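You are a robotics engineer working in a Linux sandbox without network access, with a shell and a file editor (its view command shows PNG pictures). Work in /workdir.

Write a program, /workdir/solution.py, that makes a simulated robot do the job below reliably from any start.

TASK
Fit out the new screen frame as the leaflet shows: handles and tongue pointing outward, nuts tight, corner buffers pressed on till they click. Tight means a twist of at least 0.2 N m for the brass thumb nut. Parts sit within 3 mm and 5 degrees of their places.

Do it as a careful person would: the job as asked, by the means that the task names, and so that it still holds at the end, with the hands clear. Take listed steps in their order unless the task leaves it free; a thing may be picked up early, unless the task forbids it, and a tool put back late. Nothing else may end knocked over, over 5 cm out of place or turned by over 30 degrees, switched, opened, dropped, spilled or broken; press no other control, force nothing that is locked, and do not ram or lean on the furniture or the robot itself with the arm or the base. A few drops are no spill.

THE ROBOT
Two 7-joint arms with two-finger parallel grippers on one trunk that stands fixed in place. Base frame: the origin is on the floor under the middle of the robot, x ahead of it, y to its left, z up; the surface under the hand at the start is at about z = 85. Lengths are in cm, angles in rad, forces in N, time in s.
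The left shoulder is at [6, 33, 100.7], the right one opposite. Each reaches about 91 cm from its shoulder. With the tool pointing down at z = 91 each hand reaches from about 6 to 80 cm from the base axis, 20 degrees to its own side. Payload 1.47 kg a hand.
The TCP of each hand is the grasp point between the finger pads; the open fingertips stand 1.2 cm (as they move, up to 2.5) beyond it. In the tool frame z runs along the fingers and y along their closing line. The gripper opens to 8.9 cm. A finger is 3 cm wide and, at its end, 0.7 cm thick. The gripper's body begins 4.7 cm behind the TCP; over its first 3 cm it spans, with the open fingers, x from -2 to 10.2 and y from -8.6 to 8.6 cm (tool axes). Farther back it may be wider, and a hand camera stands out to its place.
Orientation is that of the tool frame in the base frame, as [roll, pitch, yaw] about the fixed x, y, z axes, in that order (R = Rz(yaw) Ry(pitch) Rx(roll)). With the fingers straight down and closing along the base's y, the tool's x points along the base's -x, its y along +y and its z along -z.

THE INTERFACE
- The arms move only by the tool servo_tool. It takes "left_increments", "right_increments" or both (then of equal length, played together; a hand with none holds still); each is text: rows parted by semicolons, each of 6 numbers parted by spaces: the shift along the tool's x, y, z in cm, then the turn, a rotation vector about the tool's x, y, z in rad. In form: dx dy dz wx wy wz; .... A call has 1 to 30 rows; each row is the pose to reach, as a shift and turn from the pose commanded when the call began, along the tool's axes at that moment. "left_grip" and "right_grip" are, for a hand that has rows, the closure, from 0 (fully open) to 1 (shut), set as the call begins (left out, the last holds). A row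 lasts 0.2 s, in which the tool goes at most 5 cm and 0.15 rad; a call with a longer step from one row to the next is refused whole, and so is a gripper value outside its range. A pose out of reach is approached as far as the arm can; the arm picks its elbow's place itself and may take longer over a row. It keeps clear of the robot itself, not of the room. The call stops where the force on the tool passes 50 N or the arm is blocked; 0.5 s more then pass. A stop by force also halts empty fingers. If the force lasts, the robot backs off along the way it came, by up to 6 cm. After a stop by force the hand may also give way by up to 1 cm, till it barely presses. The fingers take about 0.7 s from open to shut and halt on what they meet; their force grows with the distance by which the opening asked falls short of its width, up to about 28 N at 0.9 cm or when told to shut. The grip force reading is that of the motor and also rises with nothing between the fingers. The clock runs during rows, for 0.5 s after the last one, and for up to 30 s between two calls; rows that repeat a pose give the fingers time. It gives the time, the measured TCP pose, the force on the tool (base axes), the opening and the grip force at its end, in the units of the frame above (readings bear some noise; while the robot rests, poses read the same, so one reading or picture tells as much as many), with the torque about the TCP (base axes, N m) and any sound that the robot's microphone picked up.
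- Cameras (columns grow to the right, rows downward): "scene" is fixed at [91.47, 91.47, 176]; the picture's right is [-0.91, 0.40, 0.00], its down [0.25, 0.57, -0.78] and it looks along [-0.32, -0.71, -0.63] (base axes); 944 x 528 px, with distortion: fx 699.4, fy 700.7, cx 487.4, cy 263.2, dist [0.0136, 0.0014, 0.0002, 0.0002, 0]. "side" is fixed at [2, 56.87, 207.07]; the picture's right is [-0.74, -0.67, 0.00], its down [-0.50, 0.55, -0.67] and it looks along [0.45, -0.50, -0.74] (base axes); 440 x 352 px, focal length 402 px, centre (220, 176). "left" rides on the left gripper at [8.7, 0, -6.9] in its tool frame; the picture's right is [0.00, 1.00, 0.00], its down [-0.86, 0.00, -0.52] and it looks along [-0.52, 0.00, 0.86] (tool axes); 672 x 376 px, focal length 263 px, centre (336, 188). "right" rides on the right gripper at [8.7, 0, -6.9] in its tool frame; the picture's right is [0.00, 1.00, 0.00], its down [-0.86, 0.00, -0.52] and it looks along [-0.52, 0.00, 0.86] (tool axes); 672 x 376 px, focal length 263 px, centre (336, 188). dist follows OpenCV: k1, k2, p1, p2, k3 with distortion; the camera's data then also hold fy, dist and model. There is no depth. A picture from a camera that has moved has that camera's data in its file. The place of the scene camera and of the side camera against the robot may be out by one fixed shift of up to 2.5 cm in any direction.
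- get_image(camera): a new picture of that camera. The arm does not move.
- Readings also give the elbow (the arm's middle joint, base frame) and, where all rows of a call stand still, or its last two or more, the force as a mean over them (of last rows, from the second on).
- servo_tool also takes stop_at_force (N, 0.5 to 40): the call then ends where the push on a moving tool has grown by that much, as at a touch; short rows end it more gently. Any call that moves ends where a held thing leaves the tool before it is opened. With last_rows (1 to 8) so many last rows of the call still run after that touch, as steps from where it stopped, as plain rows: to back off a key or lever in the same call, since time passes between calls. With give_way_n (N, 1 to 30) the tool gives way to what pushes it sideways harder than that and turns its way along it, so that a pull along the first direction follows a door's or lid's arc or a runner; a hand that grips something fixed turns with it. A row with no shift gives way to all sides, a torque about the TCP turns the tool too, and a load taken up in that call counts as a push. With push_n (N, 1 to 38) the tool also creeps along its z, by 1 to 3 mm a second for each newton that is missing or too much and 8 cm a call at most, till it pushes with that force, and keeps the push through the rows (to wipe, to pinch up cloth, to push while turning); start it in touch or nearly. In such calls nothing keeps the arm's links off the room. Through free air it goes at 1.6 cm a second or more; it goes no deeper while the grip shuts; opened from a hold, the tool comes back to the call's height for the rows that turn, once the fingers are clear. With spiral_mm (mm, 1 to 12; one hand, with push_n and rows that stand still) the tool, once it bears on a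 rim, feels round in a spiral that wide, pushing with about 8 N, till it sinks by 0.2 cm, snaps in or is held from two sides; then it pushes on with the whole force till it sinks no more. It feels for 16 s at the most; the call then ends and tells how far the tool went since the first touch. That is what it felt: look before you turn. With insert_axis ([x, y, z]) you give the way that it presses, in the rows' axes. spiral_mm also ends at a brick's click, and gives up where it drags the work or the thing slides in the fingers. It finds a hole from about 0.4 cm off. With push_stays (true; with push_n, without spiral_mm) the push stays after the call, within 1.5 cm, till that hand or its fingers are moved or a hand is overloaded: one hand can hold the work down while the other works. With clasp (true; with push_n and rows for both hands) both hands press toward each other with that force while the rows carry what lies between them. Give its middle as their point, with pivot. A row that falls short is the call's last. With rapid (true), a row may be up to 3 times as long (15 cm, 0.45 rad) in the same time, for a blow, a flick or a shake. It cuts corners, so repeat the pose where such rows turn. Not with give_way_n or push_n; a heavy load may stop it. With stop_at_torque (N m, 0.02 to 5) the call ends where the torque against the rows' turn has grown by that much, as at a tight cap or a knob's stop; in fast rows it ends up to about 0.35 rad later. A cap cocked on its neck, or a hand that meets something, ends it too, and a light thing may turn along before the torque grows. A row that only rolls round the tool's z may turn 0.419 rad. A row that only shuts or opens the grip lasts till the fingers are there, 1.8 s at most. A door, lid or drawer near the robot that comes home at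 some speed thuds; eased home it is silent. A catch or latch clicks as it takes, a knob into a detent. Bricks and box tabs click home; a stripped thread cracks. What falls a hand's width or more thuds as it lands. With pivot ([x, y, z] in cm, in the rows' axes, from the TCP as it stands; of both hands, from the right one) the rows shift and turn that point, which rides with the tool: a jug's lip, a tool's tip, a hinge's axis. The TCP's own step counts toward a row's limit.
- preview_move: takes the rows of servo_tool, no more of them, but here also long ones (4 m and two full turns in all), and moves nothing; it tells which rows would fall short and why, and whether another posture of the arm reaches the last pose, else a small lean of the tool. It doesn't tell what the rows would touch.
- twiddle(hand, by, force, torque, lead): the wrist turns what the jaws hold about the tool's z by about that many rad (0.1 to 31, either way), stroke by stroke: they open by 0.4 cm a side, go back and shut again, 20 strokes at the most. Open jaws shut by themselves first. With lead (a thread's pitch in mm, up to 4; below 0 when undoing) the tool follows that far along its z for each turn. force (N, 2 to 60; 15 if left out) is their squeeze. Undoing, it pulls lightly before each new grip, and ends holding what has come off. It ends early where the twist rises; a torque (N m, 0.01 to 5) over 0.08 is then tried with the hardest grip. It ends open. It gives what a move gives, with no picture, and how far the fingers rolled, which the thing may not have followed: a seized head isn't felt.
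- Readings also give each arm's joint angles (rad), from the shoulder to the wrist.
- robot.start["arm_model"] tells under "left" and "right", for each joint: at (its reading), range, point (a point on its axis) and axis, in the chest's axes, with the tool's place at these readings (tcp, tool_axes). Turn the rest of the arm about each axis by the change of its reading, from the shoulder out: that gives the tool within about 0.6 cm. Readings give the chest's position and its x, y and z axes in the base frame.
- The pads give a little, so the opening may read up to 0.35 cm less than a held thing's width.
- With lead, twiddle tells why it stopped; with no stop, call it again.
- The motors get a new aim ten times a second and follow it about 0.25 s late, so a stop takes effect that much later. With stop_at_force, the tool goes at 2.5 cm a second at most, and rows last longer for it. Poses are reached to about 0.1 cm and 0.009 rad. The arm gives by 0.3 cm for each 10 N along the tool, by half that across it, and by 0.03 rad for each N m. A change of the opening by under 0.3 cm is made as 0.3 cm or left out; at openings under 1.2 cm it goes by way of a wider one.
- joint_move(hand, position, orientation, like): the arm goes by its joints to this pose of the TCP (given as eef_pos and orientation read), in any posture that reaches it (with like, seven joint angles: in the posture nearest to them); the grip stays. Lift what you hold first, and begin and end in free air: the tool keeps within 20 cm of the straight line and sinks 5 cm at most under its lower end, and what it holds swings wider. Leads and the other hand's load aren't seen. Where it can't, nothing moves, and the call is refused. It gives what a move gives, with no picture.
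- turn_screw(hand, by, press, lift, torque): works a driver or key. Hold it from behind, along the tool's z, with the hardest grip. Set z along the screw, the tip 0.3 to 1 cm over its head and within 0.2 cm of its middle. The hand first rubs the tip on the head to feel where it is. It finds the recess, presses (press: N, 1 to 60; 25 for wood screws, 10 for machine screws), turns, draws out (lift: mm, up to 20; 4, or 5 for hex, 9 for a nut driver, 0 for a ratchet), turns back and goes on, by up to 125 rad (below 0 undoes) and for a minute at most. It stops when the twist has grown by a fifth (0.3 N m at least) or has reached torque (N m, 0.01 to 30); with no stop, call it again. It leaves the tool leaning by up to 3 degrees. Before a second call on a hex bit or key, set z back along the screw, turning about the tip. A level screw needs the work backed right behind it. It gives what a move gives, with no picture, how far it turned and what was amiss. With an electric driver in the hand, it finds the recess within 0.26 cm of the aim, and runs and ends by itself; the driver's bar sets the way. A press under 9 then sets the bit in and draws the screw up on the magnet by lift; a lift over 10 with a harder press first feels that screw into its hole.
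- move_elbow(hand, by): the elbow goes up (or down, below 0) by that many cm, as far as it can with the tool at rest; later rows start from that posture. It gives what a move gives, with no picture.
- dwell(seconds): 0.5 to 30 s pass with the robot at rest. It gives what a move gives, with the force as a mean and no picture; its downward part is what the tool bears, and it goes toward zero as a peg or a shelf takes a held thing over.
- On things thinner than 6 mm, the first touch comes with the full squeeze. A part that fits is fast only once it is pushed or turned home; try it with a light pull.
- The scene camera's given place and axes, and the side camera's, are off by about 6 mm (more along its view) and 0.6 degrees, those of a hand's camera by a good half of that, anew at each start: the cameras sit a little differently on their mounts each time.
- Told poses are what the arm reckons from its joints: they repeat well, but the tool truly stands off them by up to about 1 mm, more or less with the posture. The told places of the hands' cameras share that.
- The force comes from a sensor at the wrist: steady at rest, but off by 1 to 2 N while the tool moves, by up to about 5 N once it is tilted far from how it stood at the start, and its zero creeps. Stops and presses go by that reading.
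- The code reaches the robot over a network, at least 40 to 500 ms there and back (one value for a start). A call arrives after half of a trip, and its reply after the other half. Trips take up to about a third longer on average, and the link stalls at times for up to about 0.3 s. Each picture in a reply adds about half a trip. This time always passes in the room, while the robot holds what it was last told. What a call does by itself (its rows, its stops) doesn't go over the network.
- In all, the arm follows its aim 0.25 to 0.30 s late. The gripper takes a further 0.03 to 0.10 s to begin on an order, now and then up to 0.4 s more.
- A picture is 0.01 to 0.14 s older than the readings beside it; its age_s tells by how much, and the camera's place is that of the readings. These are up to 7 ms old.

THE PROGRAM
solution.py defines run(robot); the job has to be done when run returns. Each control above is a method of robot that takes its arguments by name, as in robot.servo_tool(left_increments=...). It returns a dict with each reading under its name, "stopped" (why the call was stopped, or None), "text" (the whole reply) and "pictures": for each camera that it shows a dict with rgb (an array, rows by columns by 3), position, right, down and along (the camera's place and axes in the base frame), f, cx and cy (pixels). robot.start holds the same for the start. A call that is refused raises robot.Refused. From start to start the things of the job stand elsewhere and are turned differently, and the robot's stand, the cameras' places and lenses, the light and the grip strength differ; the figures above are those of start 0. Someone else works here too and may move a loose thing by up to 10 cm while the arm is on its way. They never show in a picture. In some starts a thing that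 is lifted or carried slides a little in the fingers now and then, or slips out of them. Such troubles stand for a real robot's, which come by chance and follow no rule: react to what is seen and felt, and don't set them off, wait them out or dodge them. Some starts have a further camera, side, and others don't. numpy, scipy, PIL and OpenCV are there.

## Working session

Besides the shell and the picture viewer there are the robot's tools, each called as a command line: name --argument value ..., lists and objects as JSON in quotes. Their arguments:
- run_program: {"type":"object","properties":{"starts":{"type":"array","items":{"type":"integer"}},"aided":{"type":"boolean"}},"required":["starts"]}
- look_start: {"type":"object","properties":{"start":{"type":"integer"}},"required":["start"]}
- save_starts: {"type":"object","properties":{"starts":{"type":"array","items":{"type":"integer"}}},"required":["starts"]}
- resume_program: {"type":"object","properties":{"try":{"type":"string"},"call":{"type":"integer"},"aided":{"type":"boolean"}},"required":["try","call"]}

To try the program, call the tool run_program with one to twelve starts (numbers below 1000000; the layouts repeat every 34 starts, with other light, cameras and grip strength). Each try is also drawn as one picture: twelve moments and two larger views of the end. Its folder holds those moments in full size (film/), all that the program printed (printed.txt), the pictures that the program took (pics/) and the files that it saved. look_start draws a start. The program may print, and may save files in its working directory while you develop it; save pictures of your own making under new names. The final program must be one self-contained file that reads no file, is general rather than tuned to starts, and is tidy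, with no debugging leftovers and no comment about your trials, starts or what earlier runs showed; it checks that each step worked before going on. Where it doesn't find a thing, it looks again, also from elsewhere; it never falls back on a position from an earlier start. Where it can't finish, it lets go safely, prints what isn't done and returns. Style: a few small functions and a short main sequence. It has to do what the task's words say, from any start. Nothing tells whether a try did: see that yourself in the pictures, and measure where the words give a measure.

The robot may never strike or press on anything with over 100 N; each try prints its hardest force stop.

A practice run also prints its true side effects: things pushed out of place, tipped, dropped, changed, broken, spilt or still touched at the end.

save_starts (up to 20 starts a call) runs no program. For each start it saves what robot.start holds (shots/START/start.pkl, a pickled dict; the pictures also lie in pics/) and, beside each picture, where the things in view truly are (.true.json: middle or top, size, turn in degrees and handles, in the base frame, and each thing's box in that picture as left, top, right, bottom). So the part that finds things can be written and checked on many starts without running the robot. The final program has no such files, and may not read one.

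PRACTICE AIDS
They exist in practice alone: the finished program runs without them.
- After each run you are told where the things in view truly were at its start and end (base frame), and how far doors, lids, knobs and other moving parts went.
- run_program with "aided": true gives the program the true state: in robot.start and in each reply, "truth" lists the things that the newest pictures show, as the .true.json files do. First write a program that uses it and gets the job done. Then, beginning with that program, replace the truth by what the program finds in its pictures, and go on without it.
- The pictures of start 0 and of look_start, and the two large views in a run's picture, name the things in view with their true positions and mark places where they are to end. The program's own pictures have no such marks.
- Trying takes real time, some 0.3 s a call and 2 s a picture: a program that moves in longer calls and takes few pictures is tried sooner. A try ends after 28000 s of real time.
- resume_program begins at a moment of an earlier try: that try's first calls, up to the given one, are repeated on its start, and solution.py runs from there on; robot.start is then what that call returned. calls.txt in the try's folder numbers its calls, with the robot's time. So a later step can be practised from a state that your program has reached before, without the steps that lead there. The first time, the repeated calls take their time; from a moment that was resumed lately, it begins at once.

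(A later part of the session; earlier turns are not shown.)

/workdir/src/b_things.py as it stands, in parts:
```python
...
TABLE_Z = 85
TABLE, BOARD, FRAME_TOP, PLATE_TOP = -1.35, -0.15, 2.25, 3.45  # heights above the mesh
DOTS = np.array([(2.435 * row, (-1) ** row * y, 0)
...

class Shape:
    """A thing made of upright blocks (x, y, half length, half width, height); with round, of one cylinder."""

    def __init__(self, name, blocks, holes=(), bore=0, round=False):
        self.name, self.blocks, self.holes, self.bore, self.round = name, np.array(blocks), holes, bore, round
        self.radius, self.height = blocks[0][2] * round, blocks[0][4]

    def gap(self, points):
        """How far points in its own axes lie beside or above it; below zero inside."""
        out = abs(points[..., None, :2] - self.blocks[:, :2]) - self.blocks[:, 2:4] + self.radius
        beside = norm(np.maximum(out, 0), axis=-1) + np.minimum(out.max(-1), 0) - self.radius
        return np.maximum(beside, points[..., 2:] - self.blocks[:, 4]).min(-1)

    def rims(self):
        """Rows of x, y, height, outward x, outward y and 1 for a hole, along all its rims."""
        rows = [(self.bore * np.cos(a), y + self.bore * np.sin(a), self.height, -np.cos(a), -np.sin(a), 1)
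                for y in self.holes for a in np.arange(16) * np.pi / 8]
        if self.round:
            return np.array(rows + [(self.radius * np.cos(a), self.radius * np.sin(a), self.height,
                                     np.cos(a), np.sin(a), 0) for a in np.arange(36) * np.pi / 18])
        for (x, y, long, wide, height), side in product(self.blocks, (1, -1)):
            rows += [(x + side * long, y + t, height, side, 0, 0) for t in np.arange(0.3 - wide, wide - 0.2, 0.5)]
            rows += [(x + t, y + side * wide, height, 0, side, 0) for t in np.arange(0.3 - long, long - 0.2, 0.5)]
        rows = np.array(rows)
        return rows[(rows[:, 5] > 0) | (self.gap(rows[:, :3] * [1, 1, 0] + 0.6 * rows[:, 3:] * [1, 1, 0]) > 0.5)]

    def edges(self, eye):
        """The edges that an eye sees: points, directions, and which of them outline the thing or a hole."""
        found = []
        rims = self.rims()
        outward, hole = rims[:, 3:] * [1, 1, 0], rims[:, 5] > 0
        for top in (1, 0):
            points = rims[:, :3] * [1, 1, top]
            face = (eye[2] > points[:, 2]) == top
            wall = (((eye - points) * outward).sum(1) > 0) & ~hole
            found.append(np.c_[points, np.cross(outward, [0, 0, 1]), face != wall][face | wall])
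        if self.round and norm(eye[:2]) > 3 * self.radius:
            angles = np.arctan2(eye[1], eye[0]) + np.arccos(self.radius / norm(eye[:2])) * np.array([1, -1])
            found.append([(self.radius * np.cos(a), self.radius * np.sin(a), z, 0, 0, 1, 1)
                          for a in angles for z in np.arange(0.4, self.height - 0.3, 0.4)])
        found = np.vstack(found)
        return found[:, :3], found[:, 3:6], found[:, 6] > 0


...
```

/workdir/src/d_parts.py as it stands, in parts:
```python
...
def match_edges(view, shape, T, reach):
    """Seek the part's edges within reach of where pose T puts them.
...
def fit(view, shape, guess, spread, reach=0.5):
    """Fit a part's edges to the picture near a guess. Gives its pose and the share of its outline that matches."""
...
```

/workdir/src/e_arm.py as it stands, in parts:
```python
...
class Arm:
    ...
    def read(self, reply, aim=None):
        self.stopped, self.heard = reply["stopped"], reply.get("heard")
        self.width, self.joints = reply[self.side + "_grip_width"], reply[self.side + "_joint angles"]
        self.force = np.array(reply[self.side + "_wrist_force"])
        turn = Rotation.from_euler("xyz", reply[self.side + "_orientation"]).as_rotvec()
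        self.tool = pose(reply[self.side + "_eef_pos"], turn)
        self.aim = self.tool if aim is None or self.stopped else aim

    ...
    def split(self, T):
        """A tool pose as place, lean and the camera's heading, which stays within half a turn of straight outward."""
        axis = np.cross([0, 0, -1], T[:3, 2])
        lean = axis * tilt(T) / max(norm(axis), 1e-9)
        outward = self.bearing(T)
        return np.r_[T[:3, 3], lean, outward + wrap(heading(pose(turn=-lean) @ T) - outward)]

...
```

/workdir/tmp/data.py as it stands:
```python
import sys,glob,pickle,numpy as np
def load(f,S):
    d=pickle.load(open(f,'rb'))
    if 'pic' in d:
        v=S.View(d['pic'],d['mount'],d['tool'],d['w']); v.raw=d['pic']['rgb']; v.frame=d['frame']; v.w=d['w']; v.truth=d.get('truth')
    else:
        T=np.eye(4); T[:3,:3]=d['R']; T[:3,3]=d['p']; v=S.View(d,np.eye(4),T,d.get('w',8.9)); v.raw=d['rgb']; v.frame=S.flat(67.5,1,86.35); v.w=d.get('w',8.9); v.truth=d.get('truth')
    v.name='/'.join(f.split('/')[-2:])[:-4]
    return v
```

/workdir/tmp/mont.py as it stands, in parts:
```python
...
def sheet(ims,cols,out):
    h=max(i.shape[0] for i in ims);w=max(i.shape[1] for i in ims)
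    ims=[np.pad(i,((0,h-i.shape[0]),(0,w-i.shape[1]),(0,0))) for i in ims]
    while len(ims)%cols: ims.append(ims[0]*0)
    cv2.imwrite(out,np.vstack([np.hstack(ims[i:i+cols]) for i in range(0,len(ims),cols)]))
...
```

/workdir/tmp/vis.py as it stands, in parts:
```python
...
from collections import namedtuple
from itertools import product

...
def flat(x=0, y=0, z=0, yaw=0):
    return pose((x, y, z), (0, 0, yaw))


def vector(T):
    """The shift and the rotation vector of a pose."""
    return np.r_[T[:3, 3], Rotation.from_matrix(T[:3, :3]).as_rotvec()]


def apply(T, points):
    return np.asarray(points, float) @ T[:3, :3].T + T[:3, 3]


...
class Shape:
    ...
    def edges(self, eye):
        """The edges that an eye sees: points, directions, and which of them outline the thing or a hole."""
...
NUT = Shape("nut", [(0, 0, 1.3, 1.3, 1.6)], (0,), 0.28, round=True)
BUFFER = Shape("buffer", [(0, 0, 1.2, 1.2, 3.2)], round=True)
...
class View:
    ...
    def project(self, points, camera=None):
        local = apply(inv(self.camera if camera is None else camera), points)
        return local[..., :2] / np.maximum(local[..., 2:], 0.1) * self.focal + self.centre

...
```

```bash
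cd /workdir; cat >> tmp/data.py <<'E'
import cv2
def overlay(v,S,shape,T,size=3.2,px=300,gamma=0.7,col=(0,255,0)):
    c=v.project(S.apply(T,(1.5*(not shape.round),0,shape.height/2))); r=size*v.focal/S.apply(np.linalg.inv(v.camera),T[:3,3])[2]; k=px/(2*r)
    M=np.array([[k,0,px/2-k*c[0]],[0,k,px/2-k*c[1]]])
    im=cv2.warpAffine(np.uint8(255*(v.raw[:,:,::-1]/255.)**gamma),M,(px,px),flags=cv2.INTER_CUBIC)
    P,_,o=shape.edges(S.apply(np.linalg.inv(T),v.camera[:3,3]))
    for p,oo in zip(v.project(S.apply(T,P)),o): cv2.circle(im,tuple(np.int32((M@[*p,1])*16)),14,col if oo else (255,0,255),-1,cv2.LINE_AA,4)
    return im
E
cat > tmp/t.py <<'E'
import sys,time; sys.path[:0]=['/workdir/tmp']
import vis as S; from vis import *; from data import *; from mont import sheet
ims=[]
for s in (12,15):
  for k,sh,t in [('013_r',NUT,(67,-19)),('014_r',NUT,(67,-25)),('015_r',NUT,(67,-31)),('015_r',NUT,(67,-25)),('013_r',BUFFER,(61,-19)),('014_r',BUFFER,(61,-25)),('015_r',BUFFER,(61,-31)),('015_r',BUFFER,(61,-25)),('008_l',BUFFER,(61,34.5))]:
    v=load(f'runs/016_start{s}/v{k}_run.pkl',S); off=v.frame@inv(flat(67.5,1,86.35))
    ims.append(overlay(v,S,sh,off@flat(*t,86.2),2.6))
sheet(ims,6,'tmp/a.png')
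E
python3 tmp/t.py
```

```text
(no output)
```

View /workdir/tmp/a.png

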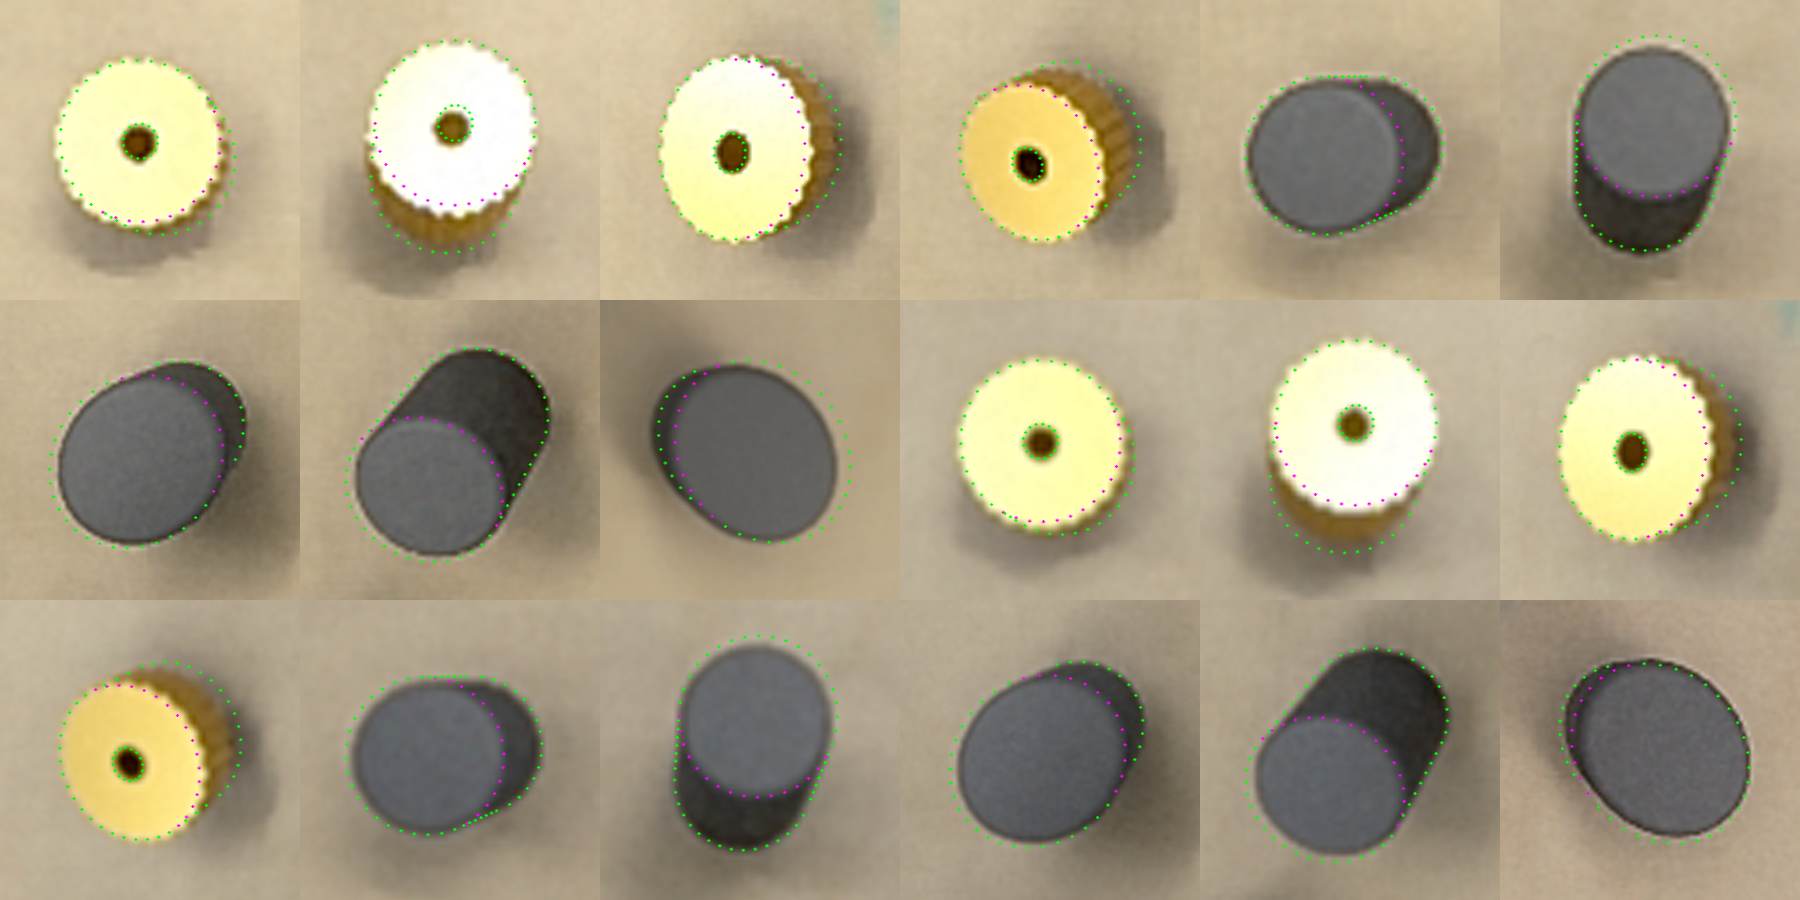

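```bash
cd /workdir; cat > tmp/t.py <<'E'
import sys,time; sys.path[:0]=['/workdir/tmp']
import vis as S; from vis import *; from data import *; from mont import sheet
ims=[]
for f in ['015_start4/rnut1','015_start5/rnut1','015_start9/rnut1','011_start3/n3','011_start3/n4','012_start3/m6','015_start4/rbuffer1','015_start5/lbuffer1','015_start9/rbuffer1','014_start3/ba','014_start3/b3','014_start3/b522']:
    v=load(f'runs/{f}.pkl',S); im=np.uint8(255*(v.raw[:,:,::-1]/255.)**.65)[195:315,276:396]
    ims.append(cv2.resize(im,None,fx=2.6,fy=2.6,interpolation=cv2.INTER_CUBIC))
sheet(ims,6,'tmp/a.png')
E
python3 tmp/t.py
```

```text
(no output)
```

View /workdir/tmp/a.png

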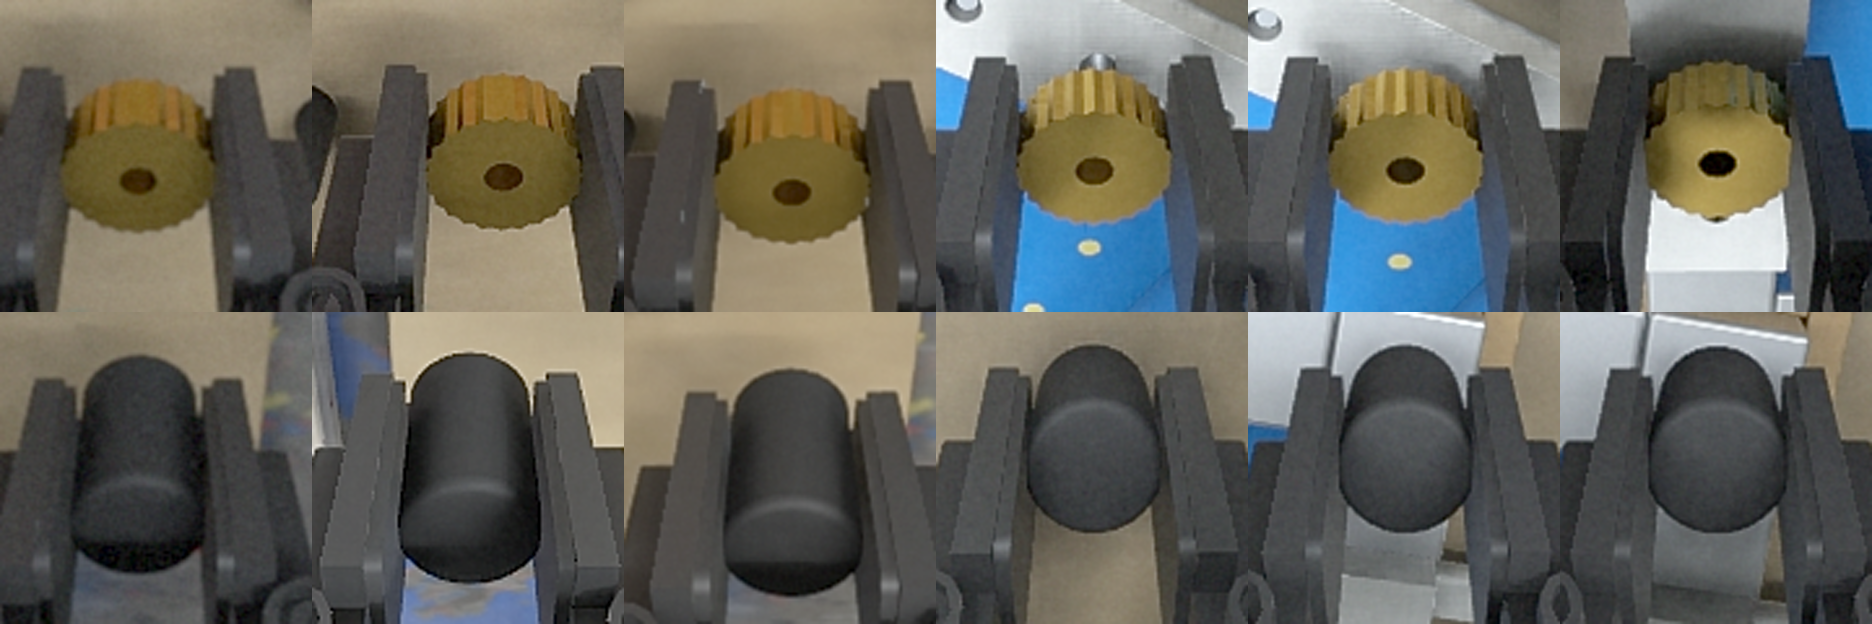

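```bash
cd /workdir; python3 - <<'E'
s=open('src/b_things.py').read()
a=s.index('class Shape')
s=s[:a]+'''class Shape:
    """A thing made of upright blocks (x, y, half length, half width, bottom, top); with round, of one cylinder."""

    def __init__(self, name, blocks, holes=(), bore=0, round=False):
        self.name, self.blocks, self.holes, self.bore, self.round = name, np.array(blocks), holes, bore, round
        self.radius, self.bottom, self.height = blocks[0][2] * round, *blocks[0][4:]

    def gap(self, points):
        """How far points in its own axes lie beside or above it; below zero inside."""
        out = abs(points[..., None, :2] - self.blocks[:, :2]) - self.blocks[:, 2:4] + self.radius
        beside = norm(np.maximum(out, 0), axis=-1) + np.minimum(out.max(-1), 0) - self.radius
        return np.maximum(beside, points[..., 2:] - self.blocks[:, 5]).min(-1)

    @cached_property
    def rims(self):
        """Rows of x, y, bottom, top, outward x and outward y along its walls, and 1 for those of a hole."""
        ring = np.exp(np.arange(36) * np.pi / 18 * 1j)
        rows = [(self.bore * n.real, y + self.bore * n.imag, self.bottom, self.height, -n.real, -n.imag, 1)
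                for y in self.holes for n in ring[::2]]
        if self.round:
            return np.array(rows + [(self.radius * n.real, self.radius * n.imag, self.bottom, self.height,
                                     n.real, n.imag, 0) for n in ring])
        for (x, y, long, wide, *heights), side in product(self.blocks, (1, -1)):
            rows += [(x + side * long, y + t, *heights, side, 0, 0) for t in np.arange(0.3 - wide, wide - 0.2, 0.5)]
            rows += [(x + t, y + side * wide, *heights, 0, side, 0) for t in np.arange(0.3 - long, long - 0.2, 0.5)]
        return np.array([r for r in rows if r[6] or self.gap(np.array([r[0] + r[4], r[1] + r[5], -9])) > 0.9])

    def edges(self, eye):
        """The edges that an eye sees: points, directions, and which of them outline the thing or a hole."""
        found = []
        outward, hole = self.rims[:, 4:] * [1, 1, 0], self.rims[:, 6] > 0
        for top in (1, 0):
            points = self.rims[:, [0, 1, 2 + top]]
            face = (eye[2] > points[:, 2]) == top
            wall = (((eye - points) * outward).sum(1) > 0) & ~hole
            found.append(np.c_[points, np.cross(outward, [0, 0, 1]), face != wall][face | wall])
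        if self.round and norm(eye[:2]) > 3 * self.radius:
            angles = np.arctan2(eye[1], eye[0]) + np.arccos(self.radius / norm(eye[:2])) * np.array([1, -1])
            found.append([(self.radius * np.cos(a), self.radius * np.sin(a), z, 0, 0, 1, 1)
                          for a in angles for z in np.arange(self.bottom + 0.4, self.height - 0.3, 0.4)])
        found = np.vstack(found)
        return found[:, :3], found[:, 3:6], found[:, 6] > 0


HANDLE = Shape("handle", [(0, 0, 1.6, 5, 0, 1.2), (5.17, 0, 0.43, 3.6, 0, 0.85), (3, 4.57, 1.4, 0.43, 0, 0.85),
                          (3, -4.57, 1.4, 0.43, 0, 0.85)], (-3, 0, 3), 0.35)
TONGUE = Shape("tongue", [(0, 0, 1.6, 4, 0, 1.2), (3.8, 0, 2.2, 1.05, 0, 0.4)], (-3, 0, 3), 0.35)
NUT = Shape("nut", [(0, 0, 1.32, 1.32, 0.35, 1.6)], (0,), 0.28, round=True)
BUFFER = Shape("buffer", [(0, 0, 1.17, 1.17, 0, 3.1)], round=True)
'''
open('src/b_things.py','w').write(s)
s=open('src/a_geometry.py').read().replace('from itertools','from functools import cached_property\nfrom itertools'); open('src/a_geometry.py','w').write(s)
E
cat src/a_geometry.py src/b_things.py src/c_view.py src/d_parts.py > tmp/vis.py
cat > tmp/t.py <<'E'
import sys,time; sys.path[:0]=['/workdir/tmp']
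import vis as S; from vis import *; from data import *
np.set_printoptions(precision=3,suppress=True,linewidth=200)
TR={NUT:[(67,y,86.2,0) for y in(-19,-25,-31)],BUFFER:[(61,y,86.2,0) for y in(-19,-25,-31)],TONGUE:[(78,-25,86.2,np.pi)],HANDLE:[(74,24.2,87,-np.pi/2),(74,34.5,87,-np.pi/2)]}
for sh in TR:
  out=[]
  for s in range(12,24):
    V=[load(f,S) for f in sorted(glob.glob(f'runs/016_start{s}/v0*.pkl')) if f.split('/')[-1][1:4] in (('013','014','015') if sh is not HANDLE else ('006','008'))]
    off=V[0].frame@inv(flat(67.5,1,86.35)); O=[]
    for v in V:
        for i,t in enumerate(TR[sh]):
            T,q=fit(v,sh,off@flat(*t),np.array([1,1,.05,.01,.01,.01]),0.3)
            if q>.6:
                P,n,fo,o,ol=match_edges(v,sh,T,0.1); k=np.isfinite(o)&(ol|(sh is not BUFFER)); O.append((v,i,P[k],n[k],fo[k]))
    def err(x):
        r=[x[4:]/.3]
        for v,i,P,n,fo in O:
            P=P.copy()
            if sh.round:
                rr=norm(P[:,:2],axis=1); big=rr>1
                P[big,:2]*=1+x[0]/rr[big,None]; P[~big,:2]*=1+x[3]/rr[~big,None]
            a=(P[:,2]-sh.bottom)/(sh.height-sh.bottom); P[:,2]+=x[1]*(1-a)+x[2]*a
            r.append(((v.project(apply(off@flat(*TR[sh][i])@flat(*x[4+2*i:6+2*i]),P))-fo)*n).sum(1)/.4)
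        return np.concatenate(r+[x[:4]/2])
    x=least_squares(err,np.zeros(10),loss='cauchy').x; out.append(np.r_[x[:4],x[4:6],V[0].frame[2,3]])
  out=np.array(out); print(sh.name,'dr dlow dtop dbore',out.mean(0),out.std(0))
E
python3 tmp/t.py
```

```text
nut dr dlow dtop dbore [ 0.02   0.159 -0.098 -0.036 -0.045  0.033 86.471] [0.008 0.06  0.043 0.022 0.089 0.044 0.068]
buffer dr dlow dtop dbore [ 0.01  -0.032 -0.126 -0.    -0.066  0.034 86.471] [0.008 0.057 0.049 0.    0.098 0.046 0.068]
tongue dr dlow dtop dbore [ 0.     0.028 -0.052  0.     0.031  0.024 86.471] [0.    0.072 0.057 0.    0.12  0.027 0.068]
handle dr dlow dtop dbore [ 0.    -0.032 -0.049 -0.    -0.004 -0.007 86.402] [0.    0.066 0.051 0.    0.027 0.081 0.045]
```

```bash
cd /workdir; sed -i 's/-1.35, -0.15, 2.25, 3.45/-1.4, -0.2, 2.2, 3.4/; s/1.32, 1.32, 0.35, 1.6)\], (0,), 0.28/1.34, 1.34, 0.55, 1.58)], (0,), 0.27/; s/1.17, 1.17, 0, 3.1)/1.18, 1.18, 0, 3.05)/' src/b_things.py
cat src/a_geometry.py src/b_things.py src/c_view.py src/d_parts.py > tmp/vis.py
cat > tmp/t.py <<'E'
import sys,time; sys.path[:0]=['/workdir/tmp']
import vis as S; from vis import *; from data import *; from mont import sheet
np.set_printoptions(precision=2,suppress=True,linewidth=200)
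ims=[]
for f,sh,t in [(f'016_start{s}/v{k}_l_run',HANDLE,(74,24.2,87,-np.pi/2)) for s in (12,13,14) for k in ('006','008')]+[(f'015_start{s}/lhandle0',HANDLE,(74,24.2,87,-np.pi/2)) for s in (4,5)]+[(f'015_start{s}/lhandle1',HANDLE,(74,24.2,93.5,-np.pi/2)) for s in (4,5)]+[(f'015_start{s}/rtongue1',TONGUE,(78,-25,92.7,np.pi)) for s in (4,5)]:
    v=load(f'runs/{f}.pkl',S)
    T,q=fit(v,sh,flat(*t),np.array([1,1,.6,.05,.05,.1])); print(f,vector(inv(flat(*t))@T),q)
    ims.append(overlay(v,S,sh,T,6,450))
sheet(ims,4,'tmp/a.png')
E
python3 tmp/t.py
```

```text
016_start12/v006_l_run [-0.08  0.07  0.04  0.05 -0.02  0.  ] 0.6821705426356589
016_start12/v008_l_run [-0.08 -0.03  0.08  0.01  0.01  0.  ] 0.9214285714285714
016_start13/v006_l_run [-0.06  0.03  0.01  0.03 -0.    0.  ] 0.7364341085271318
016_start13/v008_l_run [-0.05 -0.01  0.04  0.01  0.01  0.01] 0.9714285714285714
016_start14/v006_l_run [-0.05  0.11 -0.08  0.    0.01 -0.  ] 0.8702290076335878
016_start14/v008_l_run [-0.02  0.09 -0.03  0.    0.01  0.  ] 0.9714285714285714
015_start4/lhandle0 [-0.2  -0.19  0.07  0.    0.02  0.  ] 0.9699248120300752
015_start5/lhandle0 [0.01 0.03 0.23 0.   0.02 0.  ] 0.9699248120300752
015_start4/lhandle1 [-0.24  0.15  0.52 -0.03  0.1  -0.  ] 0.5566037735849056
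015_start5/lhandle1 [ 0.02 -0.05  0.17 -0.01  0.01 -0.  ] 0.9537037037037037
015_start4/rtongue1 [ 0.26 -0.25 -0.37  0.   -0.02 -0.  ] 0.9895833333333334
015_start5/rtongue1 [ 0.14 -0.08 -0.1   0.   -0.02 -0.01] 0.3804347826086957
```

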